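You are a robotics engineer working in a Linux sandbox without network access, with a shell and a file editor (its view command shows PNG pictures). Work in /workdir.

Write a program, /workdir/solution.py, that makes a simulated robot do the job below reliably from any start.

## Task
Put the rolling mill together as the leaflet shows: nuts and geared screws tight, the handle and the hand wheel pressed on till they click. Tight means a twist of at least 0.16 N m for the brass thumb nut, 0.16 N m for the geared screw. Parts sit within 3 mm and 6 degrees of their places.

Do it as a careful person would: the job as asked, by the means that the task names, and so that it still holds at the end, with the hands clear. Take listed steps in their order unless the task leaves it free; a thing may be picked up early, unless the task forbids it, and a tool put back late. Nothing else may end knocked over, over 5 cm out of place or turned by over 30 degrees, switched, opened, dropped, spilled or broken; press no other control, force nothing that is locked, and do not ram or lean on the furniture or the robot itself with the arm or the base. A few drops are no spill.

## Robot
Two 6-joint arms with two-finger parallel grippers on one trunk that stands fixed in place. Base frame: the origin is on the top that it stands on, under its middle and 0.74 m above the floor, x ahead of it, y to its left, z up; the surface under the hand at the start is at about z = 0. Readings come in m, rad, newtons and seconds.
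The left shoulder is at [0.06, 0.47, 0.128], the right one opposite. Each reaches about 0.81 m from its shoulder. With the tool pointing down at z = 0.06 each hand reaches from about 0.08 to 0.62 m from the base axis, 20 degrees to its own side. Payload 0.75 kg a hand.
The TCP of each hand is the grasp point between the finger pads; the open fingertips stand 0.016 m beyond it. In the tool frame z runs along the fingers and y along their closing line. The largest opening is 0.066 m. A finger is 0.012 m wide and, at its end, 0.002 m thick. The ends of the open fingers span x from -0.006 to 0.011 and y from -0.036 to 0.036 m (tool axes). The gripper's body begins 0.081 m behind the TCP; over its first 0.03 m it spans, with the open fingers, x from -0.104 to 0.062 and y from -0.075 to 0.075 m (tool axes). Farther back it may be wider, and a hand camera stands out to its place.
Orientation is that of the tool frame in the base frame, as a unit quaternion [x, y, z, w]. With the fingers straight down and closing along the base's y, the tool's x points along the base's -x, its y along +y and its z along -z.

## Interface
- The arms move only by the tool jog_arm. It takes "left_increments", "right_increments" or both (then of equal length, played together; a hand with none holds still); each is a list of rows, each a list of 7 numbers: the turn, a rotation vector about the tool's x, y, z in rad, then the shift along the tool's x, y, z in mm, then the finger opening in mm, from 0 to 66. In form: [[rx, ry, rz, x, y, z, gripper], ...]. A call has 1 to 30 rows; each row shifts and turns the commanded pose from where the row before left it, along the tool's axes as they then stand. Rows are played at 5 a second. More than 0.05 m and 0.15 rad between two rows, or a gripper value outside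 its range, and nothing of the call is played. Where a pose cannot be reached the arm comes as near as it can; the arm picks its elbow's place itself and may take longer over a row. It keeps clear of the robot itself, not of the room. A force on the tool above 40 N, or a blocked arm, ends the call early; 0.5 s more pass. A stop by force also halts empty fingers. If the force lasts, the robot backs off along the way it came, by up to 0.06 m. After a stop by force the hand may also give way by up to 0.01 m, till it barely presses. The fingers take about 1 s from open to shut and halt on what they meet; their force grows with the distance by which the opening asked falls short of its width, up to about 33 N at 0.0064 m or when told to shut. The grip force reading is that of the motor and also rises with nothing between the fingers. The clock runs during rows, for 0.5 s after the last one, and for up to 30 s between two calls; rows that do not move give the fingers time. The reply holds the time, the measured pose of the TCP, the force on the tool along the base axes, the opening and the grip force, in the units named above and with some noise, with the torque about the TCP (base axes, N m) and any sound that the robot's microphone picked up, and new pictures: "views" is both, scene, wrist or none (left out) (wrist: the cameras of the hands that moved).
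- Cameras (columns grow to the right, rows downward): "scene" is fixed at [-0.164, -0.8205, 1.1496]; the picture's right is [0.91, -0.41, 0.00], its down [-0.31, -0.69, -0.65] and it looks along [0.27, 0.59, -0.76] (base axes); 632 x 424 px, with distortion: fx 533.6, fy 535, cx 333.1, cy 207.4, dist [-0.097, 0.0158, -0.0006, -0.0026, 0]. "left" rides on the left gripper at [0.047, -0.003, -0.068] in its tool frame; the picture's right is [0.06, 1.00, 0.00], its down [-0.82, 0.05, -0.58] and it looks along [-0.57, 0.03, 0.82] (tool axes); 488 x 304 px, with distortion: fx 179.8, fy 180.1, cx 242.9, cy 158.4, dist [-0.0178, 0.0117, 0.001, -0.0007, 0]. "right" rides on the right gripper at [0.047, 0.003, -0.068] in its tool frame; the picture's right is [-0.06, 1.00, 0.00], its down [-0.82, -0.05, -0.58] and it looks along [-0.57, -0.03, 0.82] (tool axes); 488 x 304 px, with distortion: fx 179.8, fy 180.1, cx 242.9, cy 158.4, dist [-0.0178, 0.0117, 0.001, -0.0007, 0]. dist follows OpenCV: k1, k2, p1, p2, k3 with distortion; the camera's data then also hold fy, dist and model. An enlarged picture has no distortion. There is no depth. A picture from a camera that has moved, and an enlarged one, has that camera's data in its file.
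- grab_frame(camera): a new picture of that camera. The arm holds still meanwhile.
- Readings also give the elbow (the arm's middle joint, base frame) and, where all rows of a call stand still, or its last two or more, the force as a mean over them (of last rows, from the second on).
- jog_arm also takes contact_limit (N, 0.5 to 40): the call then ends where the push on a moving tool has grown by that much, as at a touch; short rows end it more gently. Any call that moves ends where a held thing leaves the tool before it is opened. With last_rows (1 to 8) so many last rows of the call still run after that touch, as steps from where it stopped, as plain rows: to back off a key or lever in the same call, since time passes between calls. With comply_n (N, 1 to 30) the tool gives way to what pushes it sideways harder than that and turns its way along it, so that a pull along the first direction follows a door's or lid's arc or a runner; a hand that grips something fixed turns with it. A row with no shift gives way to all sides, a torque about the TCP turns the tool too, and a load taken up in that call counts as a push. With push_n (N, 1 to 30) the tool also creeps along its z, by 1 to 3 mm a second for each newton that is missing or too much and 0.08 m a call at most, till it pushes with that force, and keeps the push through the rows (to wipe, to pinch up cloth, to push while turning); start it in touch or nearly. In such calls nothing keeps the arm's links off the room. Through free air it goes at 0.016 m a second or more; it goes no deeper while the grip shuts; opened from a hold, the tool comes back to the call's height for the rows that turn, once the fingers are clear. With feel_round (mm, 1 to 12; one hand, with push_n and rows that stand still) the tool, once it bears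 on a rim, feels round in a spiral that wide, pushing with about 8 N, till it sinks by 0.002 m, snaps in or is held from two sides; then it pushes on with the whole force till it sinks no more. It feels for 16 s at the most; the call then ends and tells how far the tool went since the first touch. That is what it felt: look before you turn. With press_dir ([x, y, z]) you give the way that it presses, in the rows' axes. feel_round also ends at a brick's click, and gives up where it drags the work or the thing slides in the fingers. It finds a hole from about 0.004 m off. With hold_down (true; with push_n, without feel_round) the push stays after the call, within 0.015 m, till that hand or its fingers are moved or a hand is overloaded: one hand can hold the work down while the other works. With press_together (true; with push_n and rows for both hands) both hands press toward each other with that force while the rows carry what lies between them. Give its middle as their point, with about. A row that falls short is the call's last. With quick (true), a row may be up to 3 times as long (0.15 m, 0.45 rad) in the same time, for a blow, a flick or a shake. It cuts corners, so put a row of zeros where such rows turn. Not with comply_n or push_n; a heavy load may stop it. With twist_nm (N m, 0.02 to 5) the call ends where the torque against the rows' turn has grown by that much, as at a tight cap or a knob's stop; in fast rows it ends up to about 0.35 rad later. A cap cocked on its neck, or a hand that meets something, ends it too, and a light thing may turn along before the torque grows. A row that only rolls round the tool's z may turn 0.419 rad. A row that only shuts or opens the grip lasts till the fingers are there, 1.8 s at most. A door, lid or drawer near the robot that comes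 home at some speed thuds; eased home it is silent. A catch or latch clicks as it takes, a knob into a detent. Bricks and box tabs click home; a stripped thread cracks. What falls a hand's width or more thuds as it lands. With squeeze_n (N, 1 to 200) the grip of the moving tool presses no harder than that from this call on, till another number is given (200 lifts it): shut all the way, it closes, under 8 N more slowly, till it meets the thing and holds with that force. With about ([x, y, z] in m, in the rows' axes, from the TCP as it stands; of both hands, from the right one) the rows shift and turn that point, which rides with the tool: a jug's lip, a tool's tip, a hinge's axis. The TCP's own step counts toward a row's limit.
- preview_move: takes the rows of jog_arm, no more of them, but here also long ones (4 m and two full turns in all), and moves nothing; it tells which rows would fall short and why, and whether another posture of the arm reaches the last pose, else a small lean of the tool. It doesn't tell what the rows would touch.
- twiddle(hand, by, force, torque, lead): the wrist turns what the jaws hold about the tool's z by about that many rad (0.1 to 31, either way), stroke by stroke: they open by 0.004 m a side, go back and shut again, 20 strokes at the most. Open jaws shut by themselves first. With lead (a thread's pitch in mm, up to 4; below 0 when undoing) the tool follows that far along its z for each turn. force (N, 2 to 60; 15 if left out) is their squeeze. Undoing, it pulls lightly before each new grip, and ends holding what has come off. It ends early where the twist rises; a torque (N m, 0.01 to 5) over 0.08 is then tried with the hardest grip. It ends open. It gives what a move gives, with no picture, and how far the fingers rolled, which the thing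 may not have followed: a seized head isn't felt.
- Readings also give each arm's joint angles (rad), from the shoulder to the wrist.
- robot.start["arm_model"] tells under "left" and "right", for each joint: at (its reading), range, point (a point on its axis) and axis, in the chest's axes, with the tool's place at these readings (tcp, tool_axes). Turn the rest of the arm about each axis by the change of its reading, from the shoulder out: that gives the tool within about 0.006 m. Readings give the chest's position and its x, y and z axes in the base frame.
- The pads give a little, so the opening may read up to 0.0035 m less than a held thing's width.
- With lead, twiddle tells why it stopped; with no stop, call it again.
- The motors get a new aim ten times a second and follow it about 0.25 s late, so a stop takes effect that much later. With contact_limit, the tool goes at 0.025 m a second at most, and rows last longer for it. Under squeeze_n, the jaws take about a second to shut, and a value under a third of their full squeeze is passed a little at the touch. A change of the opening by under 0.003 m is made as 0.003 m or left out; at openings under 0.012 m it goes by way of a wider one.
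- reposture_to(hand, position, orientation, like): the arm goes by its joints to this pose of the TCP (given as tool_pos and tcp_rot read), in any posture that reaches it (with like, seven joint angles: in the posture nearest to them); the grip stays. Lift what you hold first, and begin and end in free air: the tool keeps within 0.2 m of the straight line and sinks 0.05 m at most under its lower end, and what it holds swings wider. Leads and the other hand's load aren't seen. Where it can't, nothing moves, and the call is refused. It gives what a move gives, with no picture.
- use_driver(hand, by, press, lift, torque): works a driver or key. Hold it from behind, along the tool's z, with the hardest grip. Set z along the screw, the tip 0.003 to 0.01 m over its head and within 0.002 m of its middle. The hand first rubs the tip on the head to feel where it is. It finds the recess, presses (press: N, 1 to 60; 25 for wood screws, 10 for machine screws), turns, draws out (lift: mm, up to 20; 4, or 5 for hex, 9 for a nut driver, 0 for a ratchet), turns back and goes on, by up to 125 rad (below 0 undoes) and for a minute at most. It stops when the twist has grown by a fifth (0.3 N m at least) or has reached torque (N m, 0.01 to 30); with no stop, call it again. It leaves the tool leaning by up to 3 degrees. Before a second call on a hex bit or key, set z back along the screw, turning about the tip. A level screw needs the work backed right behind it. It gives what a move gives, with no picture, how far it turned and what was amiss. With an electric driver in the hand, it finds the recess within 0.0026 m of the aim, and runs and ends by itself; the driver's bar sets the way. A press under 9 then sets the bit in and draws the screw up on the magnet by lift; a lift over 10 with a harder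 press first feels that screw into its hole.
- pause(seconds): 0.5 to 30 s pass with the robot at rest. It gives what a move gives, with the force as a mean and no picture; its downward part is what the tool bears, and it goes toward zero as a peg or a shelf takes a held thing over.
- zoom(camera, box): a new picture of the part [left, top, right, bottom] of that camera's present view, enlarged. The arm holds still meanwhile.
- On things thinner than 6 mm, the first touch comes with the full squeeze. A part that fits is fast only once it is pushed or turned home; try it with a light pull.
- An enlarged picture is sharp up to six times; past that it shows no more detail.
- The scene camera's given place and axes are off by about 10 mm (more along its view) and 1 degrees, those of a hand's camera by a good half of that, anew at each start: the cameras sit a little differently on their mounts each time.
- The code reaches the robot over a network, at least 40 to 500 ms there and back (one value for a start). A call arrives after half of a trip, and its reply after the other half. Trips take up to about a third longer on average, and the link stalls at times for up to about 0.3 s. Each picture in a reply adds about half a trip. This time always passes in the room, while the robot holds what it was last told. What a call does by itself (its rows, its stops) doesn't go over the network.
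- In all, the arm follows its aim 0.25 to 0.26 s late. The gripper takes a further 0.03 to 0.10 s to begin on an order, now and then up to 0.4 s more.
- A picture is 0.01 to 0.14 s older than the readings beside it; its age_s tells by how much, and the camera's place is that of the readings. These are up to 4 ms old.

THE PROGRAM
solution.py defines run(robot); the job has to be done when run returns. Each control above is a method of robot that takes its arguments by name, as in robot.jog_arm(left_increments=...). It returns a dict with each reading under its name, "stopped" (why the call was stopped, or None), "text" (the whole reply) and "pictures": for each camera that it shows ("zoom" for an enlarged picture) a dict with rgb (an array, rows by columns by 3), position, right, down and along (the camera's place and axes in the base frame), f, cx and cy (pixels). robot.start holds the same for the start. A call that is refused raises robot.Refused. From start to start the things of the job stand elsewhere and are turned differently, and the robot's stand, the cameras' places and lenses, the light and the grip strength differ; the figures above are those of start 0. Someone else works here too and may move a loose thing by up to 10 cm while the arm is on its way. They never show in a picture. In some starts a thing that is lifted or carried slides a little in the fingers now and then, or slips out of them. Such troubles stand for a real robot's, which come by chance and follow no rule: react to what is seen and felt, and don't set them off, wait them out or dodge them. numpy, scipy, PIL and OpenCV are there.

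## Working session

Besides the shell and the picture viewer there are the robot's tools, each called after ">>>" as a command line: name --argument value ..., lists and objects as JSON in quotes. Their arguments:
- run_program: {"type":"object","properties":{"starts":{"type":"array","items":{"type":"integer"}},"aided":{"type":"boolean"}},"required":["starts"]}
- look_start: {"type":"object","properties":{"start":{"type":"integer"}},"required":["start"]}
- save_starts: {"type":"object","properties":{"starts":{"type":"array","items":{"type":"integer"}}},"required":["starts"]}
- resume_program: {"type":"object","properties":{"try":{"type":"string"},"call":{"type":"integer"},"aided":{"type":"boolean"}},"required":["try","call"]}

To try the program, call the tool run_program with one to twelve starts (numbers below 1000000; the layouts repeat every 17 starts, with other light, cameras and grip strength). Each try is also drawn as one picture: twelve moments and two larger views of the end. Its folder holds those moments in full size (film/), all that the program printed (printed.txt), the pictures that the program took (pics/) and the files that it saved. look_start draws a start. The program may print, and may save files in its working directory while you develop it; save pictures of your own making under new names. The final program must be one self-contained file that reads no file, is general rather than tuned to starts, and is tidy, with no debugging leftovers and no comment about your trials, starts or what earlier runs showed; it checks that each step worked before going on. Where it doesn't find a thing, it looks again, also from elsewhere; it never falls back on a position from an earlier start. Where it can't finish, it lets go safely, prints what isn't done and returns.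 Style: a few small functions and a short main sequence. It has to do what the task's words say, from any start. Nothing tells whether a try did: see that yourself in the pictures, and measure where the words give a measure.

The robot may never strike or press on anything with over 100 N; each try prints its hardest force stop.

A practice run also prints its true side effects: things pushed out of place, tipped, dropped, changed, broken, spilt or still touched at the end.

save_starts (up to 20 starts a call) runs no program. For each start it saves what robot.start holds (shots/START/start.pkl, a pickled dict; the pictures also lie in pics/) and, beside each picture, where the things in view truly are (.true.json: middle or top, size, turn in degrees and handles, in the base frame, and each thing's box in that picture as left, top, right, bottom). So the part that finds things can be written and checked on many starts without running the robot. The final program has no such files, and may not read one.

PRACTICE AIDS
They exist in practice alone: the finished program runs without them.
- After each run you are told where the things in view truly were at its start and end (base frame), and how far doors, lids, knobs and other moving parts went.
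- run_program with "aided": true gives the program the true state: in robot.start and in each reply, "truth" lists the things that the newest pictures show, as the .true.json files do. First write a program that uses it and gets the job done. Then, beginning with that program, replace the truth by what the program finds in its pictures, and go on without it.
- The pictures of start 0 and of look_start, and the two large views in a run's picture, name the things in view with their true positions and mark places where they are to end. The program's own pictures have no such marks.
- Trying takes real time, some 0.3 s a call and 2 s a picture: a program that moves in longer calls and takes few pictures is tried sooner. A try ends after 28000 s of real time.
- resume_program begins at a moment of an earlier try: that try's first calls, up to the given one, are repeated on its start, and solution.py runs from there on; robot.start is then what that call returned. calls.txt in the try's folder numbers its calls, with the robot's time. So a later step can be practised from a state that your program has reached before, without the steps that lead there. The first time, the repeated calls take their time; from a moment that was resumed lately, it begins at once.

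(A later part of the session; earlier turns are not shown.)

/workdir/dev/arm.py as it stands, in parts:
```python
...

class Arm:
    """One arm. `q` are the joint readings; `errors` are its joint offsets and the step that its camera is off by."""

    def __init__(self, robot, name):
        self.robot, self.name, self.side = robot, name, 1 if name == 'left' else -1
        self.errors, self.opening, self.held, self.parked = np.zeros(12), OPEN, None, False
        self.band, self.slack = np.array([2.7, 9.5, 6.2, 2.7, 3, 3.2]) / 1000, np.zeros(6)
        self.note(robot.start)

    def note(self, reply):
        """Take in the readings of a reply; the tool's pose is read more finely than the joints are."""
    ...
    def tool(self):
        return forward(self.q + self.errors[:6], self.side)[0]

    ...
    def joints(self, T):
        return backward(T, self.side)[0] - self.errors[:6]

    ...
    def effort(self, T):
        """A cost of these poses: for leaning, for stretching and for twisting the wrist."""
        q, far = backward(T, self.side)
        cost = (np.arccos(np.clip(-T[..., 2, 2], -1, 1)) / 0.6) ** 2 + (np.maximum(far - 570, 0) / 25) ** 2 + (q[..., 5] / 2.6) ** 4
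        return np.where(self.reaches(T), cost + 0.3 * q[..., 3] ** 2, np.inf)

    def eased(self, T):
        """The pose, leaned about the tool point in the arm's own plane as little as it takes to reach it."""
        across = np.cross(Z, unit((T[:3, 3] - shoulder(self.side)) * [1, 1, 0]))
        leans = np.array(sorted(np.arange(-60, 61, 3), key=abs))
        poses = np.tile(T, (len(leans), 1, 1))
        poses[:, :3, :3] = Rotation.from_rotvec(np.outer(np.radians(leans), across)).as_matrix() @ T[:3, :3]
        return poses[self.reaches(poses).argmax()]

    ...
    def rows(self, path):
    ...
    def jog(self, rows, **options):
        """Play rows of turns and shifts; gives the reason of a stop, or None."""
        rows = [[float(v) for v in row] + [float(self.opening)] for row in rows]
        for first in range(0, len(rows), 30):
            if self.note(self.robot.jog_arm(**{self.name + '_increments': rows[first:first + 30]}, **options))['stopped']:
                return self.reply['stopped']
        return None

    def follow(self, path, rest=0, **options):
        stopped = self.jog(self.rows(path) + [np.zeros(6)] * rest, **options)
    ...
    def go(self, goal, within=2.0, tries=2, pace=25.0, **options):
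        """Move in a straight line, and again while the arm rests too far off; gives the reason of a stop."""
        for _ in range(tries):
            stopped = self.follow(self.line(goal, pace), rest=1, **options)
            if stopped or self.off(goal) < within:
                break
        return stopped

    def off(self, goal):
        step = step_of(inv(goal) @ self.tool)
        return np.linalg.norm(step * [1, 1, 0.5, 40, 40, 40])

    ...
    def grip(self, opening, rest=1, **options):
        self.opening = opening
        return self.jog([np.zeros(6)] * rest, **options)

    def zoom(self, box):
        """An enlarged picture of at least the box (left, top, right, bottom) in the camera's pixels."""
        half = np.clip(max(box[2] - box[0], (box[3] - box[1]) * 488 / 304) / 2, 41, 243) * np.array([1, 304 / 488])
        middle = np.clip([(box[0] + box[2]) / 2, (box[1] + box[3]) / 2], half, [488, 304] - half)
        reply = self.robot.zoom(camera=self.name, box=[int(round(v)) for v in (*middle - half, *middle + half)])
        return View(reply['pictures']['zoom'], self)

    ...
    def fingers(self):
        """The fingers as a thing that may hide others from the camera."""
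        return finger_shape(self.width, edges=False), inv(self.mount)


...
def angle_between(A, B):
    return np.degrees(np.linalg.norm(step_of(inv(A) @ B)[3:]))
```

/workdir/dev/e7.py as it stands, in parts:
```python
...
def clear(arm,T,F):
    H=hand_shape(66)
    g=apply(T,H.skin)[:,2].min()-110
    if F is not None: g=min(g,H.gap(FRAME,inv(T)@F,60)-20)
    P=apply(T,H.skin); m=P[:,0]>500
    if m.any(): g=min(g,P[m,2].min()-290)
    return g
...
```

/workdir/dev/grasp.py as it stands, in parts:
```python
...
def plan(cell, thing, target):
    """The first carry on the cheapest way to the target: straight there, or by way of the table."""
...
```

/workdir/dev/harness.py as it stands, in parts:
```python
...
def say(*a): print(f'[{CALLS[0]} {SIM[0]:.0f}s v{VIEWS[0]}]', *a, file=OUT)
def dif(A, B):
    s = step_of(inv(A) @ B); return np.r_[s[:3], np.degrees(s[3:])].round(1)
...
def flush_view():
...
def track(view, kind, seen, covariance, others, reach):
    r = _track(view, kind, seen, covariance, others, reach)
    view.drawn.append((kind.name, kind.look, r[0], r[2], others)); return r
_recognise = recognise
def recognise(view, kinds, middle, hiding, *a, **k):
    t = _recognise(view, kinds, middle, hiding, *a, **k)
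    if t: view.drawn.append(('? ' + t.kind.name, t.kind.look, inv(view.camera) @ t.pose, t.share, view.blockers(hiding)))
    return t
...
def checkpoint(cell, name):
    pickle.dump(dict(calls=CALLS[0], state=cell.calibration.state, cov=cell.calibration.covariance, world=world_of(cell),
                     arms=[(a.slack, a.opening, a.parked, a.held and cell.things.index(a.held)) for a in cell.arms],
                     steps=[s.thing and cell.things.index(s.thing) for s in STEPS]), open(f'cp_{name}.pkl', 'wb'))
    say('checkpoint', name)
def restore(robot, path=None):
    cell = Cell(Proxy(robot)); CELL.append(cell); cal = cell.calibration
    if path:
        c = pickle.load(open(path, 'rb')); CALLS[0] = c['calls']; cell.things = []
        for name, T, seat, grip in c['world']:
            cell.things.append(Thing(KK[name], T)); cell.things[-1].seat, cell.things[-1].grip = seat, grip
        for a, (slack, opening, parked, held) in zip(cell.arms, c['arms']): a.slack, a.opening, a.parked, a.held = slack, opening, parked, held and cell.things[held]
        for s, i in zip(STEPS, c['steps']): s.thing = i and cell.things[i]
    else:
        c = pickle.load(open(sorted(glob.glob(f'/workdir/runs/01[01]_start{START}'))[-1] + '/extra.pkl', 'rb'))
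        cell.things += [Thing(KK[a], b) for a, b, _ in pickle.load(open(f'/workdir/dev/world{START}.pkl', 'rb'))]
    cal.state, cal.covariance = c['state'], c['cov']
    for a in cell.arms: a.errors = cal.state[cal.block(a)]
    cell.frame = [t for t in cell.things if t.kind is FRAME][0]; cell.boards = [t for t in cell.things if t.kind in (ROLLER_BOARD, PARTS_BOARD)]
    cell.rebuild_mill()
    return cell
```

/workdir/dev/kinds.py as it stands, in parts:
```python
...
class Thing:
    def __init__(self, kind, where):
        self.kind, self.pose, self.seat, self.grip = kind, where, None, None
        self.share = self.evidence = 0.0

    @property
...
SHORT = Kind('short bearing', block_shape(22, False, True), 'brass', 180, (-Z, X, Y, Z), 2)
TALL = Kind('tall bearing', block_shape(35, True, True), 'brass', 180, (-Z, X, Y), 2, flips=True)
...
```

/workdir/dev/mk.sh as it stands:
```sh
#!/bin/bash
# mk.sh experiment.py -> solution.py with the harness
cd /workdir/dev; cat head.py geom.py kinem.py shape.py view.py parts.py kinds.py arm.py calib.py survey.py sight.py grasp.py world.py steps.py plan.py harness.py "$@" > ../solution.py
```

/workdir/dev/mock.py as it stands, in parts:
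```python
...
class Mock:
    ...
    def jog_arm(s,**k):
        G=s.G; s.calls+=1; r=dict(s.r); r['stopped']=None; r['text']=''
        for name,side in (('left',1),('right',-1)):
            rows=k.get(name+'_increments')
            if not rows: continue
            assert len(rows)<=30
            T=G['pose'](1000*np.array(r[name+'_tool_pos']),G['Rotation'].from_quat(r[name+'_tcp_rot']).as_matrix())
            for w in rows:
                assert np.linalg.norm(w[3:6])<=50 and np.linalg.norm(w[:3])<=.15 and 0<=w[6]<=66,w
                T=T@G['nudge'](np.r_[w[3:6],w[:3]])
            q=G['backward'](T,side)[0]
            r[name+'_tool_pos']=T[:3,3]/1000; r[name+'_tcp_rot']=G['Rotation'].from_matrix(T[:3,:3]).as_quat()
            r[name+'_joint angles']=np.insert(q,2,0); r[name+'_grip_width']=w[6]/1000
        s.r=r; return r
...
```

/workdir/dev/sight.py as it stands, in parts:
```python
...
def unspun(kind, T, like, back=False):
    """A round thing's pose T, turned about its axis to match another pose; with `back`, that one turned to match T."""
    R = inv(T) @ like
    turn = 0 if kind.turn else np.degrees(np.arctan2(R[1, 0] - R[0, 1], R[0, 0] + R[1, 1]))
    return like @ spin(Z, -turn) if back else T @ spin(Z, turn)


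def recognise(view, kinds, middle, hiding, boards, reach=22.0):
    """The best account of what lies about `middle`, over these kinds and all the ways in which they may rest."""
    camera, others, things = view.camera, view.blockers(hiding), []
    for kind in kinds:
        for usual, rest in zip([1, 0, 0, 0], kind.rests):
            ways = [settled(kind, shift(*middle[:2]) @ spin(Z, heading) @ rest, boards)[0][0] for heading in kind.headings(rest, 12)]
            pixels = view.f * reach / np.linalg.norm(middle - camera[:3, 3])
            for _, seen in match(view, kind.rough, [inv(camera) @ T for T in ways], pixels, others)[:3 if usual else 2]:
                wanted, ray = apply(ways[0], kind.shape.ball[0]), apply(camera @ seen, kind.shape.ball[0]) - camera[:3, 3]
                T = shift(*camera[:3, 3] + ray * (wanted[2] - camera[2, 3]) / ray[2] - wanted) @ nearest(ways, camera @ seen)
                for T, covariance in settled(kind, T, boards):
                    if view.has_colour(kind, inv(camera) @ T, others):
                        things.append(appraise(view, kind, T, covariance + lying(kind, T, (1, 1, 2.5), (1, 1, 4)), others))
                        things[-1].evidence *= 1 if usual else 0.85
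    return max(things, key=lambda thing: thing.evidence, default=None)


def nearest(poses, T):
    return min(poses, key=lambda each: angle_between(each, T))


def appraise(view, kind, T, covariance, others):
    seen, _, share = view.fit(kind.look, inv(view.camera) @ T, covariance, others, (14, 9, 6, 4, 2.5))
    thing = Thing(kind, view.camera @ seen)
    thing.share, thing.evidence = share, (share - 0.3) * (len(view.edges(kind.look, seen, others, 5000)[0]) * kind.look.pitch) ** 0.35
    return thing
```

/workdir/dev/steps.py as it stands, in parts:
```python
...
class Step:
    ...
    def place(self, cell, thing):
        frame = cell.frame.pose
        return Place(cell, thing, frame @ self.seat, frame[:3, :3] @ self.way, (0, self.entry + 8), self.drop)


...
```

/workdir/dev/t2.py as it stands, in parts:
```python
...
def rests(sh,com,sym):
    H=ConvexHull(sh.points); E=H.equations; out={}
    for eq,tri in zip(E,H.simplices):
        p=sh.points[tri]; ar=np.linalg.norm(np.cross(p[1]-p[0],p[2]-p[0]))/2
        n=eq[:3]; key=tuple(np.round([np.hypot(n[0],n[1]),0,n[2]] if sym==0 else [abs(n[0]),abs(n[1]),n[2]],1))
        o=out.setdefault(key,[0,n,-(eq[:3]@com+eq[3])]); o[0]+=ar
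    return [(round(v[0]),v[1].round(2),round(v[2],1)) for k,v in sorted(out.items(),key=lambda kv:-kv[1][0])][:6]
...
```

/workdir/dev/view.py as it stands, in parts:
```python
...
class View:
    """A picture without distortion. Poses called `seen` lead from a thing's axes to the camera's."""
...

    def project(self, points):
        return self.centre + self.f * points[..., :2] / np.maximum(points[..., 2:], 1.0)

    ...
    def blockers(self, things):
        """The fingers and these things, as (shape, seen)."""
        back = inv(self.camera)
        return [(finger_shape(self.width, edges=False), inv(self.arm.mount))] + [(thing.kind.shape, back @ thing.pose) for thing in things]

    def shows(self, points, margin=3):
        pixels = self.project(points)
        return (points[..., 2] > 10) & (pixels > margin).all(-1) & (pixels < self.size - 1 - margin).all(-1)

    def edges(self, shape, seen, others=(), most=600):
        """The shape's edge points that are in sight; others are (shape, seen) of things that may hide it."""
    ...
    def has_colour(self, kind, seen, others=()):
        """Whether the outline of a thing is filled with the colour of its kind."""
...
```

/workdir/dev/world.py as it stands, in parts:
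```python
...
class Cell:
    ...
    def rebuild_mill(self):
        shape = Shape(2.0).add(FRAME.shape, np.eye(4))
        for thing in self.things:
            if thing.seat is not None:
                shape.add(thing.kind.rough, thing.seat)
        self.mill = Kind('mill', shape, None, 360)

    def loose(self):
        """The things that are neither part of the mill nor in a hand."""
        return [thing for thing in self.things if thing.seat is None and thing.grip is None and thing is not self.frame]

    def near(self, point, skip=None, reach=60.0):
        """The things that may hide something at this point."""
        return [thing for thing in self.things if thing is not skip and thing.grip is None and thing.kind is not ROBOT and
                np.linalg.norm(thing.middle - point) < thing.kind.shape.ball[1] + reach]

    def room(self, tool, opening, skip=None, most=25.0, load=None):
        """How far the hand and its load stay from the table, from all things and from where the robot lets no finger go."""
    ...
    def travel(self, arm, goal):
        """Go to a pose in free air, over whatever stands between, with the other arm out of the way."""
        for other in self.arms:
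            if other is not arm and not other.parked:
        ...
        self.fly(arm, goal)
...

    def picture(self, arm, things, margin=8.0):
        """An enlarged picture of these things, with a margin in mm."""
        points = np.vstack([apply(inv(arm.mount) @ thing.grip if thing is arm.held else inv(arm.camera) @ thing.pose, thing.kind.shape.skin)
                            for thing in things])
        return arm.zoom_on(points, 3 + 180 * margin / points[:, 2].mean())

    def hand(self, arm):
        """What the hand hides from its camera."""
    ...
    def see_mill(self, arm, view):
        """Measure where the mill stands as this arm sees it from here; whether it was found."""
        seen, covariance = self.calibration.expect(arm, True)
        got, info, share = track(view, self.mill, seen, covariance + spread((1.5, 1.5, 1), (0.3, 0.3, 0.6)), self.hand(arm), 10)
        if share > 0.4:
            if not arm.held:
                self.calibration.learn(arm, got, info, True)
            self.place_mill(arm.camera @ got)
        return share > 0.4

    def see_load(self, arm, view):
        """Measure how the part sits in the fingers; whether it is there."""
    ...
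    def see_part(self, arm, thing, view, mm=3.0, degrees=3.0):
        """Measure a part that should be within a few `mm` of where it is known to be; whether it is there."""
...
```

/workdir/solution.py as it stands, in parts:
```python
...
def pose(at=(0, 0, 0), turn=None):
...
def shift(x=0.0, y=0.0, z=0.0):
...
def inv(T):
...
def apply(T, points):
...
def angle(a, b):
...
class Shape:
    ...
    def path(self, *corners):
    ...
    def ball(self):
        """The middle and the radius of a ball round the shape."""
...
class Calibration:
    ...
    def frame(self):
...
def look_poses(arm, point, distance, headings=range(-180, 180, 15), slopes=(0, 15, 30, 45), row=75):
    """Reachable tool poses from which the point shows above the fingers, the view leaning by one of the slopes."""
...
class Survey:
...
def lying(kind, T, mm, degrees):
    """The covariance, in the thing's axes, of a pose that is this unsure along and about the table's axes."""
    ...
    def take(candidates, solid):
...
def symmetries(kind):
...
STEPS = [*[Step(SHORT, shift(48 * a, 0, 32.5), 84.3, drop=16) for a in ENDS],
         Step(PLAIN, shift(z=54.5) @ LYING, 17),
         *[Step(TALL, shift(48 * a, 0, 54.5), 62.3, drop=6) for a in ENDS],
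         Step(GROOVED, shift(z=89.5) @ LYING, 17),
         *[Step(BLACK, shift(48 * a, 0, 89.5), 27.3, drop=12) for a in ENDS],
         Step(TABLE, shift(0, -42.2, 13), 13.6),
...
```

```bash
cd /workdir/dev; cat > plan.py <<'E'
# ---------------------------------------------------------------- taking and putting

def identify(cell, arm, thing):
    """Make sure from close by what a part is and how it lies; whether it is as it was believed to be."""
    view, old = cell.picture(arm, [thing], 22), Thing(thing.kind, thing.pose)
    kinds = (SHORT, TALL) if thing.kind in (SHORT, TALL) else (thing.kind,)
    found = recognise(view, kinds, thing, cell.near(thing.middle, thing), cell.boards)
    say('  identify', thing.kind.name, found and (found.kind.name, round(found.share, 2), found.middle - thing.middle, round(angle(found.pose[:3, 2], Z))))
    if not found or found.share < 0.45:
        cell.things.remove(thing)
        return False
    thing.kind, thing.sure = found.kind, True
    thing.pose = unspun(found.kind, nearest(found.pose @ symmetries(found.kind), old.pose), old.pose)
    return thing.kind is old.kind and angle_between(thing.pose, old.pose) < 6 and np.linalg.norm(thing.middle - old.middle) < 8


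def pick(cell, carry):
    """Take the part and lift it; whether it is in the hand."""
    arm, thing = carry.arm, carry.source.thing
    hold, arm.opening = inv(thing.pose) @ carry.take[1], carry.take[2]
    cell.travel(arm, arm.eased(thing.pose @ hold @ shift(z=-65)))
    if not (thing.sure or identify(cell, arm, thing)):
        return False
    arm.go(arm.eased(thing.pose @ hold @ shift(z=-25)), within=3)
    if not cell.see_part(arm, thing, cell.picture(arm, [thing], 10)):
        thing.sure = False
        raise Mishap(f'the {thing.kind.name} is not where it was')
    arm.go(thing.pose @ hold, within=1.3, tries=3, pace=10)
    say('  at part', round(thing.share, 2), dif(thing.pose @ hold, arm.tool), arm.force)
    if arm.off(thing.pose @ hold) > 4:
        raise Mishap(f'the hand does not get to the {thing.kind.name}')
    grip, thing.sure = inv(arm.tool) @ thing.pose, False
    arm.grip(0.0, rest=2)
    say('  gripped', round(arm.width, 2), 'of', carry.grasp.width, 'force', arm.reply[arm.name + '_finger_force'])
    if abs(arm.width - carry.grasp.width + 0.5) > 3:
        raise Mishap(f'the fingers missed the {thing.kind.name}')
    thing.grip, arm.held = shift(y=-apply(grip @ hold, (2.5, 0, 13))[1]) @ grip, thing
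    arm.hold = arm.width
    arm.go(shift(z=40) @ arm.tool, tries=1, pace=15)
    before = thing.grip
    seen = cell.see_load(arm, cell.picture(arm, [thing]))
    say('  in hand', seen, round(thing.share, 2), round(arm.width, 2), dif(before, thing.grip))
    return True


def let_go(arm, opening):
    thing, arm.held = arm.held, None
    thing.pose, thing.grip = arm.tool @ thing.grip, None
    arm.grip(opening, rest=2)


def set_down(cell, carry):
    """Stand the part on the table, to take it anew."""
    arm, thing = carry.arm, carry.arm.held
    where = carry.put[1] @ inv(carry.grasp.tool)
    cell.travel(arm, arm.eased(shift(z=45) @ where @ inv(thing.grip)))
    cell.see_load(arm, cell.picture(arm, [thing]))
    arm.go(shift(z=8) @ where @ inv(thing.grip), pace=15)
    arm.go(shift(z=-4) @ where @ inv(thing.grip), tries=1, pace=4)
    say('  set down', dif(where, arm.tool @ thing.grip), arm.force)
    let_go(arm, carry.put[2])
    thing.pose = where
    arm.go(arm.eased(arm.tool @ shift(z=-55)), tries=1, pace=20)


class Fitting:
    """A held part on its way into its seat."""

    def __init__(self, cell, carry, step):
        self.cell, self.arm, self.thing, self.step = cell, carry.arm, carry.arm.held, step
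        self.seat = step.seat @ inv(carry.target.pose) @ carry.put[1] @ inv(carry.grasp.tool)

    def aim(self, height):
        return self.cell.frame.pose @ pose(self.step.way * height) @ self.seat @ inv(self.thing.grip)

    @property
    def offset(self):
        """From the seat to the part, in the frame's axes."""
        return (inv(self.cell.frame.pose) @ self.arm.tool @ self.thing.grip)[:3, 3] - self.seat[:3, 3]

    @property
    def height(self):
        return self.offset @ self.step.way

    def approach(self):
        over = 160 - apply(self.seat, self.thing.kind.shape.skin)[:, 2].min() if self.step.way is Z else 0
        self.cell.travel(self.arm, self.arm.eased(self.aim(max(over, self.step.entry + 25))))

    def look(self):
        cell, arm = self.cell, self.arm
        f0, g0 = cell.frame.pose, self.thing.grip
        ok = cell.see_mill(arm, cell.picture(arm, [cell.frame], 0)), cell.see_load(arm, cell.picture(arm, [self.thing]))
        say('  look', ok, 'mill', round(cell.frame.share, 2), dif(f0, cell.frame.pose), 'load', round(self.thing.share, 2), dif(g0, self.thing.grip))

    def line_up(self):
        """Hold the part just before its first narrow place, as exactly as the camera and the joints allow."""
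        self.arm.go(self.aim(self.step.entry + 9), within=2.5, pace=15)
        self.look()
        for _ in range(4):
            self.arm.go(self.aim(self.step.entry + 3), tries=1, pace=5)
            say('  fine', self.offset, angle_between(self.aim(0), self.arm.tool).round(2))
            if np.linalg.norm(np.cross(self.offset, self.step.way)) < 0.5 and angle_between(self.aim(0), self.arm.tool) < 0.6:
                break

    def enter(self):
        """Get the part past its first narrow place; whether that worked."""
        depth = min(7, self.step.entry - 2)
        self.arm.go(self.aim(self.step.entry - depth), tries=1, pace=3)
        say('  down', self.offset, 'entry', self.step.entry, self.arm.force)
        if self.height > self.step.entry - 3:
            way = -self.arm.tool[:3, :3].T @ self.cell.frame.pose[:3, :3] @ self.step.way
            self.arm.jog([np.zeros(6)] * 2, push_n=6, feel_round=3, press_dir=[float(v) for v in way])
            say('  felt', self.offset, self.arm.force)
        return self.height < self.step.entry - 3

    def lower(self, height):
        for _ in range(3):
            if self.height > height + 1.5:
                self.arm.go(self.aim(height - 1), tries=1, pace=8, contact_limit=8)
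                say('  lower', self.offset, 'to', height, self.arm.force)
        return self.height < height + 4


def insert(cell, carry, step):
    fitting, arm = Fitting(cell, carry, step), carry.arm
    fitting.approach()
    for _ in range(4):
        fitting.line_up()
        if fitting.enter() and fitting.lower(carry.put[3]):
            break
    else:
        raise Mishap(f'the {step.kind.name} does not go in')
    let_go(arm, carry.put[2])
    fitting.thing.pose = cell.frame.pose @ fitting.seat
    arm.go(arm.eased(pose(cell.frame.pose[:3, :3] @ step.way * (step.entry + 8 - carry.put[3])) @ arm.tool), tries=1, pace=15)
    return fitting.seat


def confirm(cell, arm, thing, seat):
    """Look whether a part sits in its seat; if so, it is part of the mill from now on."""
    cell.view_from_best(arm, thing)
    cell.see_mill(arm, cell.picture(arm, [cell.frame], 0))
    thing.pose = cell.frame.pose @ seat
    seen = cell.see_part(arm, thing, cell.picture(arm, [thing], 12), 2)
    say('  confirm', seen, round(thing.share, 2), (inv(cell.frame.pose) @ thing.pose)[:3, 3] - seat[:3, 3], angle_between(cell.frame.pose @ seat, thing.pose).round(1))
    thing.seat = inv(cell.frame.pose) @ thing.pose
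    cell.rebuild_mill()
    return seen


def install(cell, step):
    for _ in range(7):
        things = [thing for thing in cell.loose() if thing.kind is step.kind]
        if not things:
            say('none known'); return False
        thing = min(things, key=lambda each: (not each.sure, np.linalg.norm(each.middle - apply(cell.frame.pose, step.seat[:3, 3]))))
        target = step.place(cell, thing)
        carry = plan(cell, thing, target)
        if not carry:
            say('no plan'); return False
        say('PLAN', thing.kind.name, thing.middle.round(), carry.arm.name, round(carry.cost, 1), 'w', carry.grasp.width, 'tilt', round(angle(carry.take[1][:3, 2], -Z)), round(angle(carry.put[1][:3, 2], -Z)), 'drop', carry.put[3], 'direct' if carry.target is target else carry.target.pose[:3, 3])
        if not pick(cell, carry):
            continue
        if carry.target is not target:
            set_down(cell, carry)
        elif confirm(cell, carry.arm, thing, insert(cell, carry, step)):
            step.thing = thing
            return True
        else:
            return False
    return False


E
python3 - <<'E'
s=open('world.py').read()
s=s.replace("        got, info, share = track(view, self.mill,","        got, info, self.frame.share = track(view, self.mill,").replace("""        if share > 0.4:
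            if not arm.held""","""        if self.frame.share > 0.4:
            if not arm.held""").replace("        return share > 0.4\n","        return self.frame.share > 0.4\n")
s=s.replace('''    def picture(self''','''    def view_from_best(self, arm, thing, distance=165):
        """Go to a pose nearby from which much of a thing shows."""
        poses = look_poses(arm, thing.middle, distance + thing.kind.shape.ball[1] - 25, range(-180, 180, 20))
        costs = 0.1 * np.abs((arm.joints(poses) - arm.q) * [4, 4, 3, 1, 1, 0.6]).sum(1) + 0.03 * arm.effort(poses)
        best, others = (-np.inf, None), self.near(thing.middle, thing)
        for k in np.argsort(costs)[:30]:
            back = inv(poses[k] @ arm.mount)
            if 1 - costs[k] > best[0] and self.room(poses[k], arm.opening) > 15:
                hiding = [arm.fingers()] + [(other.kind.shape, back @ other.pose) for other in others]
                shown = [len(View.any().edges(thing.kind.rough, back @ thing.pose, each, 100)[0]) for each in (hiding, ())]
                best = max(best, (shown[0] / max(shown[1], 1) - costs[k], poses[k]), key=lambda each: each[0])
        if best[1] is not None:
            self.travel(arm, best[1])

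    def picture(self''')
open('world.py','w').write(s)
s=open('view.py').read()
s=s.replace('''    def project(self''','''    @staticmethod
    def any():
        """A blank picture of a hand's camera, to tell what it would show."""
        view = View(dict(rgb=np.zeros((1, 1, 3)), f=180, cx=243, cy=158))
        view.size = np.array([488, 304])
        return view

    def project(self''')
open('view.py','w').write(s)
s=open('kinds.py').read()
s=s.replace("        self.share = self.evidence = 0.0\n","        self.share, self.evidence, self.sure = 0.0, 0.0, False\n")
open('kinds.py','w').write(s)
s=open('arm.py').read()
s=s.replace('''class Arm:''','''class Mishap(Exception):
    """Something did not go as planned."""


class Arm:''')
s=s.replace('''            if self.note(self.robot.jog_arm(**{self.name + '_increments': rows[first:first + 30]}, **options))['stopped']:
                return''','''            self.note(self.robot.jog_arm(**{self.name + '_increments': rows[first:first + 30]}, **options))
            if self.held and self.width < self.hold - 4:
                raise Mishap(f'the {self.held.kind.name} slipped out of the fingers')
            if self.reply['stopped']:
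                return''')
open('arm.py','w').write(s)
s=open('sight.py').read()
s=s.replace('''def recognise(view, kinds, middle, hiding, boards, reach=22.0):
    """The best account of what lies about `middle`, over these kinds and all the ways in which they may rest."""
    camera, others, things = view.camera, view.blockers(hiding), []
''','''def recognise(view, kinds, believed, hiding, boards, reach=22.0):
    """The best account of what lies where a thing is believed to be, over these kinds and all their rests."""
    camera, others, middle = view.camera, view.blockers(hiding), believed.middle
    seen = track(view, believed.kind, inv(camera) @ believed.pose, lying(believed.kind, believed.pose, 3, 3), others, 10)[0]
    things = [appraise(view, believed.kind, camera @ seen, lying(believed.kind, believed.pose, 3, 3), others)]
    things = [thing for thing in things if view.has_colour(thing.kind, seen, others)]
''')
open('sight.py','w').write(s)
s=open('harness.py').read()
s=s.replace("    view.drawn.append((kind.name, kind.look, r[0], r[2], others)); return r","    view.drawn.append((kind.name, kind.look, r[0], r[2], others)); return r")
s=s.replace("    t = _recognise(view, kinds, middle, hiding, *a, **k)\n","    t = _recognise(view, kinds, middle, hiding, *a, **k); view.drawn.clear()\n")
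s=s.replace("a.held and cell.things.index(a.held)) for","a.held and cell.things.index(a.held)) for")
s=s.replace("        for s, i in zip(STEPS","        for a in cell.arms: a.hold = a.width\n        for s, i in zip(STEPS")
s+='''def work(cell, which):
    try:
        for k in which:
            t = time.process_time()
            if not install(cell, STEPS[k]): say('FAILED', k); break
            checkpoint(cell, k); say('cpu', round(time.process_time() - t, 1))
    except Mishap as e:
        say('MISHAP', e); checkpoint(cell, 'mishap'); cell.arms[0].zoom([0, 0, 488, 304]); cell.arms[1].zoom([0, 0, 488, 304])
    finally:
        flush_view()


'''
open('harness.py','w').write(s)
E
cat > x1.py <<'E'
def run(robot):
    work(restore(robot), range(13))
E
cat > dry.py <<'E'
import sys,os
os.makedirs('/tmp/dry',exist_ok=True); os.chdir('/tmp/dry'); os.environ['START']=sys.argv[1]
sys.path.insert(0,'/workdir/dev'); from mock import Mock
G={}; exec(compile(open('/workdir/solution.py').read().replace('np.array([2.7, 9.5, 6.2, 2.7, 3, 3.2]) / 1000','np.zeros(6)'),'solution.py','exec'),G)
_t=G['_track']; G['_track']=lambda v,k,seen,*a:(lambda r:(seen,r[1],0.8))(_t(v,k,seen,*a))
def rec(view,kinds,b,*a,**k):
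    t=G['Thing'](b.kind,b.pose); t.share=.8; return t
G['_recognise']=rec
_p=G['pick']
def pick(cell,carry): M.width=carry.grasp.width; return _p(cell,carry)
G['pick']=pick
M=Mock(G,int(sys.argv[1]))
try: G['run'](M)
finally: print('\n'.join(l for l in open('out.txt').read().split('\n') if any(w in l for w in sys.argv[2:] or ['PLAN','FAIL','MISHAP','no plan'])))
E
sed -i "s/r\[name+'_grip_width'\]=w\[6\]\/1000/r[name+'_grip_width']=(w[6] or getattr(s,'width',0))\/1000/" mock.py
./mk.sh x1.py; time OMP_NUM_THREADS=1 python3 dry.py 0
```

```text
[0 0s v0] PLAN short bearing [148. 169.  11.] left 0.7 w 29.2 tilt 7 8 drop 14.0 direct
[20 0s v7] PLAN short bearing [184. 520.  11.] left 0.7 w 44 tilt 0 0 drop 0.0 [110.  60.   0.]
[36 0s v11] PLAN short bearing [110.  60.  11.] left 0.4 w 29.2 tilt 8 8 drop 14.0 direct
[57 0s v18] PLAN plain roller [380. 306.  32.] left 0.5 w 32 tilt 8 8 drop 0.0 direct
[77 0s v25] PLAN tall bearing [405. 108.  17.] left 0.7 w 29.2 tilt 8 8 drop 0.0 direct
[97 0s v32] PLAN tall bearing [423. -38.  17.] left 1.0 w 44 tilt 15 15 drop 0.0 [110.   0.   0.]
[112 0s v36] PLAN tall bearing [110.   0.  18.] left 0.5 w 29.2 tilt 0 0 drop 0.0 direct
[136 0s v43] PLAN grooved roller [442. 319.  32.] left 0.0 w 32 tilt 0 0 drop 0.0 direct
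[156 0s v50] PLAN pressure block [140. 228.   9.] left 1.2 w 29.2 tilt 0 0 drop 9.333333333333334 direct
[177 0s v57] PLAN pressure block [519. 305.   9.] left 1.1 w 29.2 tilt 0 0 drop 9.333333333333334 direct
[198 0s v64] PLAN feed table [ 372. -426.   33.] right 0.1 w 53.6 tilt 7 8 drop 0.0 [110. -45.   0.]
[214 0s v68] PLAN feed table [110. -45.  33.] left 0.9 w 53.6 tilt 15 15 drop 0.0 direct
[236 0s v75] PLAN gear guard [273. 414.  57.] left 0.4 w 44 tilt 0 0 drop 0.0 direct
[256 0s v82] PLAN bridge [ 431. -156.   29.] right 2.8 w 16.1 tilt 30 30 drop 0.0 direct
[277 0s v89] no plan
[277 0s v89] FAILED 11
real	0m17.447s
user	0m16.985s
sys	0m0.348s
```

>>> run_program --starts '[0,4,7]'

```text
start 0: the program ran to its end; ended at 289 s after 137 calls; force stops 0; side effects: none; picture: runs/016_start0/film.png
truly, at the start (base frame, m): mill frame middle [0.279, 0.048, 0.073], turned -95.0 degrees; short bronze bearing middle [0.15, 0.169, 0.011], turned 75.0 degrees; tall bronze bearing middle [0.424, -0.039, 0.018], turned -80.0 degrees; black pressure block middle [0.142, 0.228, 0.009], turned -108.0 degrees; short bronze bearing middle [0.188, 0.521, 0.011], turned 25.0 degrees; tall bronze bearing middle [0.406, 0.106, 0.018], turned 41.0 degrees; black pressure block middle [0.522, 0.302, 0.009], turned 99.0 degrees; plain roller middle [0.383, 0.304, 0.032], turned -180.0 degrees; grooved roller middle [0.445, 0.317, 0.032], turned -180.0 degrees; gear guard middle [0.276, 0.413, 0.058], turned -90.0 degrees; feed table middle [0.374, -0.431, 0.033], turned -95.0 degrees; red bridge middle [0.432, -0.157, 0.03], turned -90.0 degrees; mill washer middle [0.281, -0.197, 0.018], turned -90.0 degrees; mill washer middle [0.239, -0.197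, 0.018], turned -90.0 degrees; brass gear middle [0.142, -0.237, 0.015], turned 160.0 degrees; brass thumb nut middle [0.276, -0.239, 0.016], turned -83.0 degrees
truly, at the end (base frame, m): mill frame middle [0.279, 0.048, 0.073], turned -95.0 degrees; tall bronze bearing middle [0.421, -0.028, 0.018], turned -80.0 degrees; black pressure block middle [0.142, 0.228, 0.009], turned -108.0 degrees; short bronze bearing middle [0.276, 0.0, 0.045], turned 85.0 degrees; tall bronze bearing middle [0.283, 0.096, 0.074], turned 85.0 degrees; black pressure block middle [0.522, 0.302, 0.009], turned 99.0 degrees; plain roller middle [0.279, 0.042, 0.057], turned 175.0 degrees; grooved roller middle [0.442, 0.317, 0.032], turned 180.0 degrees; gear guard middle [0.274, 0.414, 0.058], turned -90.0 degrees; feed table middle [0.374, -0.431, 0.033], turned -95.0 degrees; red bridge middle [0.432, -0.157, 0.03], turned -90.0 degrees; mill washer middle [0.281, -0.197, 0.018], turned -90.0 degrees; mill washer middle [0.239, -0.197, 0.018], turned -90.0 degrees; brass gear middle [0.142, -0.237, 0.015], turned 160.0 degrees; brass thumb nut middle [0.276, -0.239, 0.016], turned -83.0 degrees; geared screw middle [0.403, -0.269, 0.035], turned 8.0 degrees

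start 4: the program ran to its end; ended at 288 s after 142 calls; force stops 0; side effects: none; picture: runs/016_start4/film.png
truly, at the start (base frame, m): mill frame middle [0.318, -0.011, 0.073], turned -87.0 degrees; short bronze bearing middle [0.189, 0.006, 0.011], turned 175.0 degrees; tall bronze bearing middle [0.523, 0.285, 0.018], turned -22.0 degrees; black pressure block middle [0.461, 0.074, 0.009], turned -126.0 degrees; short bronze bearing middle [0.438, -0.02, 0.011], turned -103.0 degrees; tall bronze bearing middle [0.106, 0.028, 0.018], turned 87.0 degrees; black pressure block middle [0.202, 0.48, 0.009], turned 161.0 degrees; plain roller middle [0.383, 0.254, 0.032], turned -180.0 degrees; grooved roller middle [0.445, 0.267, 0.032], turned -180.0 degrees; gear guard middle [0.276, 0.363, 0.058], turned -90.0 degrees; feed table middle [0.577, -0.306, 0.033], turned 28.0 degrees; red bridge middle [0.429, -0.225, 0.03], turned -90.0 degrees; brass gear middle [0.119, -0.233, 0.015], turned 7.0 degrees; brass thumb nut middle [0.426, -0.099, 0.007], turned 145.0 degrees; geared screw middle [0.246, -0.458, 0.026], turned 105.0 degrees; brass thumb nut middle [0.406, -0.499, 0.007], turned -135.0 degrees
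truly, at the end (base frame, m): mill frame middle [0.318, -0.011, 0.073], turned -87.0 degrees; tall bronze bearing middle [0.587, 0.257, 0.018], turned -23.0 degrees; black pressure block middle [0.461, 0.074, 0.009], turned -126.0 degrees; short bronze bearing middle [0.322, -0.059, 0.045], turned 93.0 degrees; tall bronze bearing middle [0.316, 0.037, 0.074], turned 94.0 degrees; black pressure block middle [0.202, 0.48, 0.009], turned 161.0 degrees; plain roller middle [0.32, -0.019, 0.057], turned -176.0 degrees; grooved roller middle [0.444, 0.267, 0.032], turned -180.0 degrees; gear guard middle [0.276, 0.363, 0.058], turned -90.0 degrees; feed table middle [0.577, -0.306, 0.033], turned 28.0 degrees; red bridge middle [0.429, -0.225, 0.03], turned -90.0 degrees; mill washer middle [0.278, -0.265, 0.018], turned -90.0 degrees; mill washer middle [0.236, -0.265, 0.018], turned -90.0 degrees; brass gear middle [0.119, -0.233, 0.015], turned 7.0 degrees; brass thumb nut middle [0.426, -0.099, 0.007], turned 145.0 degrees; geared screw middle [0.246, -0.458, 0.026], turned 105.0 degrees

start 7: the program ran to its end; ended at 171 s after 99 calls; force stops 0; side effects: none; picture: runs/016_start7/film.png
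truly, at the start (base frame, m): mill frame middle [0.304, 0.04, 0.073], turned -90.0 degrees; short bronze bearing middle [0.519, 0.322, 0.011], turned 150.0 degrees; tall bronze bearing middle [0.168, -0.023, 0.018], turned 37.0 degrees; black pressure block middle [0.221, 0.317, 0.018], turned -5.0 degrees; short bronze bearing middle [0.109, 0.132, 0.011], turned -130.0 degrees; tall bronze bearing middle [0.452, 0.104, 0.018], turned 3.0 degrees; black pressure block middle [0.283, 0.532, 0.009], turned -10.0 degrees; plain roller middle [0.381, 0.29, 0.032], turned 180.0 degrees; grooved roller middle [0.443, 0.303, 0.032], turned 180.0 degrees; gear guard middle [0.274, 0.4, 0.058], turned -90.0 degrees; feed table middle [0.412, -0.44, 0.033], turned -172.0 degrees; red bridge middle [0.429, -0.175, 0.03], turned -90.0 degrees; mill washer middle [0.278, -0.215, 0.018], turned -90.0 degrees; mill washer middle [0.236, -0.215, 0.018], turned -90.0 degrees; brass gear middle [0.253, -0.403, 0.015], turned 86.0 degrees; brass thumb nut middle [0.093, -0.225, 0.007], turned -140.0 degrees
truly, at the end (base frame, m): mill frame middle [0.304, 0.04, 0.073], turned -90.0 degrees; short bronze bearing middle [0.304, -0.008, 0.045], turned -90.0 degrees; tall bronze bearing middle [0.148, -0.104, 0.018], turned 40.0 degrees; black pressure block middle [0.221, 0.317, 0.018], turned -5.0 degrees; tall bronze bearing middle [0.304, 0.089, 0.074], turned 90.0 degrees; black pressure block middle [0.283, 0.532, 0.009], turned -10.0 degrees; plain roller middle [0.304, 0.034, 0.057], turned 180.0 degrees; grooved roller middle [0.443, 0.303, 0.032], turned 180.0 degrees; gear guard middle [0.274, 0.4, 0.058], turned -90.0 degrees; feed table middle [0.412, -0.44, 0.033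], turned -172.0 degrees; red bridge middle [0.429, -0.175, 0.03], turned -90.0 degrees; mill washer middle [0.278, -0.215, 0.018], turned -90.0 degrees; mill washer middle [0.236, -0.215, 0.018], turned -90.0 degrees; brass gear middle [0.253, -0.403, 0.015], turned 86.0 degrees; brass thumb nut middle [0.093, -0.225, 0.007], turned -140.0 degrees; geared screw middle [0.486, -0.321, 0.026], turned 85.0 degrees
```

```bash
cd /workdir; grep -hv -e ' fine ' -e checkpoint -e 'at part' -e ' cpu' runs/016_start0/out.txt | cut -c1-260; tail -n 4 runs/016_start[47]/out.txt
```

```text
[0 0s v0] PLAN short bearing [148. 169.  11.] left 0.7 w 29.2 tilt 7 8 drop 14.0 direct
[3 8s v1]   identify short bearing ('short bearing', 0.89, array([ 0.11, -0.5 , -0.87]), 0)
[9 18s v2]   gripped 28.8 of 29.2 force 33.2
[11 20s v3]   in hand True 0.92 28.8 [ 0.  -0.5 -0.6 -0.1  0.1  0.2]
[15 29s v5]   look (True, True) mill 0.78 [-0.4 -1.5 -0.  -0.  -0.  -0.1] load 0.94 [-0.  -0.  -0.1 -0.1  0.  -0. ]
[17 34s v5]   down [-0.31  0.05 75.09] entry 83.5 [-0.2 -0.8  0.5]
[18 38s v5]    > jog_arm stopped in row 12 (left hand): the force on the tool changed by as much as was asked; the commanded pose now lies on the row's line, as far along as the tool got | left joints allow a turn about the tool's z of: [4.014, -1.92] stopped 
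[18 38s v5]   lower [-0.72 -0.1  16.59] to 14.0 [ 0.9 -1.6 -4.1]
[19 39s v5]   lower [-0.63 -0.06 16.65] to 14.0 [0.4 0.4 2.1]
[20 41s v5]   lower [-0.52 -0.08 16.65] to 14.0 [-3.1  6.1  5.1]
[24 46s v7]   confirm True 0.76 [-0.84 -0.3  -0.59] 0.2
[24 46s v7] PLAN short bearing [184. 520.  11.] left 0.7 w 44 tilt 0 0 drop 0.0 [110.  60.   0.]
[27 59s v8]   identify short bearing ('short bearing', 0.93, array([ 0.01,  1.83, -1.03]), 0)
[33 69s v9]   gripped 43.6 of 44 force 32.7
[35 71s v10]   in hand True 0.92 43.6 [-0.5 -0.1 -0.2  0.  -0.3  0.9]
[40 88s v11]   set down [-1.2  1.1 -0.5 -0.1  0.1 -0.2] [ 0.2  3.  15.8]
[42 92s v11] PLAN short bearing [110.  60.  11.] left 0.4 w 29.2 tilt 8 7 drop 14.0 direct
[45 104s v12]   identify short bearing ('short bearing', 0.87, array([-0.  ,  0.87, -0.69]), 0)
[49 112s v13]   gripped 28.4 of 29.2 force 33.0
[51 114s v14]   in hand True 0.94 28.4 [ 0.   0.1  0.8 -0.  -0.1  0.2]
[56 128s v16]   look (True, True) mill 0.78 [ 0.4  0.3  0.6 -0.  -0.1 -0. ] load 0.96 [ 0.  -0.1 -0.1 -0.  -0.1 -0. ]
[61 137s v16]   down [-0.75 -0.46 80.51] entry 83.5 [ 3.4 -5.9 -0.7]
[62 150s v16]    > jog_arm None | left joints allow a turn about the tool's z of: [4.189, -1.92]
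[62 150s v16]   felt [ 0.29  0.8  13.72] [0.3 0.6 0.2]
[66 155s v18]   confirm True 0.91 [-0.54  1.43 -2.52] 1.2
[66 155s v18] PLAN plain roller [380. 306.  32.] left 0.5 w 32 tilt 8 7 drop 0.0 direct
[68 163s v19]   identify plain roller ('plain roller', 0.48, array([ 0.29,  0.05, -2.07]), 90)
[74 173s v20]   gripped 31.7 of 32 force 32.7
[76 175s v21]   in hand True 0.73 31.7 [-0.1  0.6  0.2 -0.1  0.  -0. ]
[80 184s v23]   look (True, True) mill 0.75 [-0.2  0.5  0.4  0.  -0.2 -0. ] load 0.79 [ 0.   0.1 -0.1  0.1  0.1  0. ]
[85 194s v23]   down [ 2.07  0.36 12.81] entry 17 [-1.7  0.8 -1.9]
[86 195s v23]    > jog_arm stopped in row 3 (left hand): the force on the tool changed by as much as was asked; the commanded pose now lies on the row's line, as far along as the tool got | left joints allow a turn about the tool's z of: [2.443, -3.491] stoppe
[86 195s v23]   lower [-0.5  -0.28  9.61] to 0.0 [-3.1  5.  -6.6]
[87 197s v23]    > jog_arm stopped in row 4 (left hand): the force on the tool changed by as much as was asked; the commanded pose now lies on the row's line, as far along as the tool got | left joints allow a turn about the tool's z of: [2.443, -3.491] stoppe
[87 197s v23]   lower [0.74 1.41 5.37] to 0.0 [ 0.7 -0.9  2.6]
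[88 199s v23]    > jog_arm stopped in row 4 (left hand): the force on the tool changed by as much as was asked; the commanded pose now lies on the row's line, as far along as the tool got | left joints allow a turn about the tool's z of: [2.443, -3.491] stoppe
[88 199s v23]   lower [0.43 1.36 5.34] to 0.0 [ 1.  -1.2  2. ]
[92 202s v25]   look (True, True) mill 0.68 [-0.2 -0.  -0.2  0.   0.  -0.1] load 0.76 [ 0.   0.6 -0.  -5.   0.1  0. ]
[95 209s v25]   down [ 0.09  1.58 11.58] entry 17 [ 0.2  0.  -4.5]
[96 211s v25]    > jog_arm stopped in row 5 (left hand): the force on the tool changed by as much as was asked; the commanded pose now lies on the row's line, as far along as the tool got | left joints allow a turn about the tool's z of: [2.443, -3.491] stoppe
[96 211s v25]   lower [ 0.7  -0.75  0.37] to 0.0 [ 1.5 -2.4  2.6]
[101 218s v27]   confirm True 0.7 [ 0.48 -0.28 -0.83] 0.5
[101 218s v27] PLAN tall bearing [405. 108.  17.] left 0.6 w 29.2 tilt 8 8 drop 0.0 direct
[103 222s v28]   identify tall bearing ('tall bearing', 0.96, array([ 0.55, -0.3 , -2.11]), 0)
[109 233s v29]   gripped 28.8 of 29.2 force 33.0
[111 235s v30]   in hand True 0.92 28.8 [ 0.   0.7 -0.2  0.2  0.  -0.2]
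[116 245s v32]   look (True, True) mill 0.63 [ 0.4 -0.7  0.3 -0.   0.1  0.1] load 0.97 [ 0.1  0.   0.  -0.1 -0.1  0.1]
[121 255s v32]   down [ 0.38  0.7  58.18] entry 61.5 [ 0.4  0.  12.8]
[122 259s v32]    > jog_arm stopped in row 13 (left hand): the force on the tool changed by as much as was asked; the commanded pose now lies on the row's line, as far along as the tool got | left joints allow a turn about the tool's z of: [3.84, -2.094] stopp
[122 259s v32]   lower [ 0.24 -0.08 -1.03] to 0.0 [1.  2.3 0.4]
[127 268s v34]   confirm True 0.93 [ 0.53  0.27 -1.24] 0.4
[127 268s v34] PLAN tall bearing [423. -38.  17.] left 1.0 w 44 tilt 15 15 drop 0.0 [110.   0.   0.]
[129 276s v35]   identify tall bearing ('tall bearing', 0.95, array([ 1.21,  0.39, -1.4 ]), 0)
[134 286s v36]   gripped 43.6 of 44 force 33.3
[135 288s v36]    > jog_arm stopped in row 6 (left hand): the held thing left the tool; the commanded pose is now the measured one | left joints allow a turn about the tool's z of: [2.443, -3.491] stopped in row 6 (left hand): the held thing left the tool; the
[135 288s v36] MISHAP the tall bearing slipped out of the fingers
==> runs/016_start4/out.txt <==
[140 282s v36] PLAN tall bearing [522. 282.  18.] left 3.6 w 29.2 tilt 30 30 drop 0.0 direct
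[142 287s v37]   identify tall bearing None
[142 287s v37] none known
[142 287s v37] FAILED 4

==> runs/016_start7/out.txt <==
[93 161s v28] PLAN tall bearing [167. -24.  18.] left 0.7 w 29.2 tilt 8 7 drop 0.0 direct
[95 167s v29]   identify tall bearing ('tall bearing', 0.84, array([ 1.07, -2.02, -0.23]), 0)
[97 170s v30] MISHAP the tall bearing is not where it was
[97 170s v30] checkpoint mishap
```

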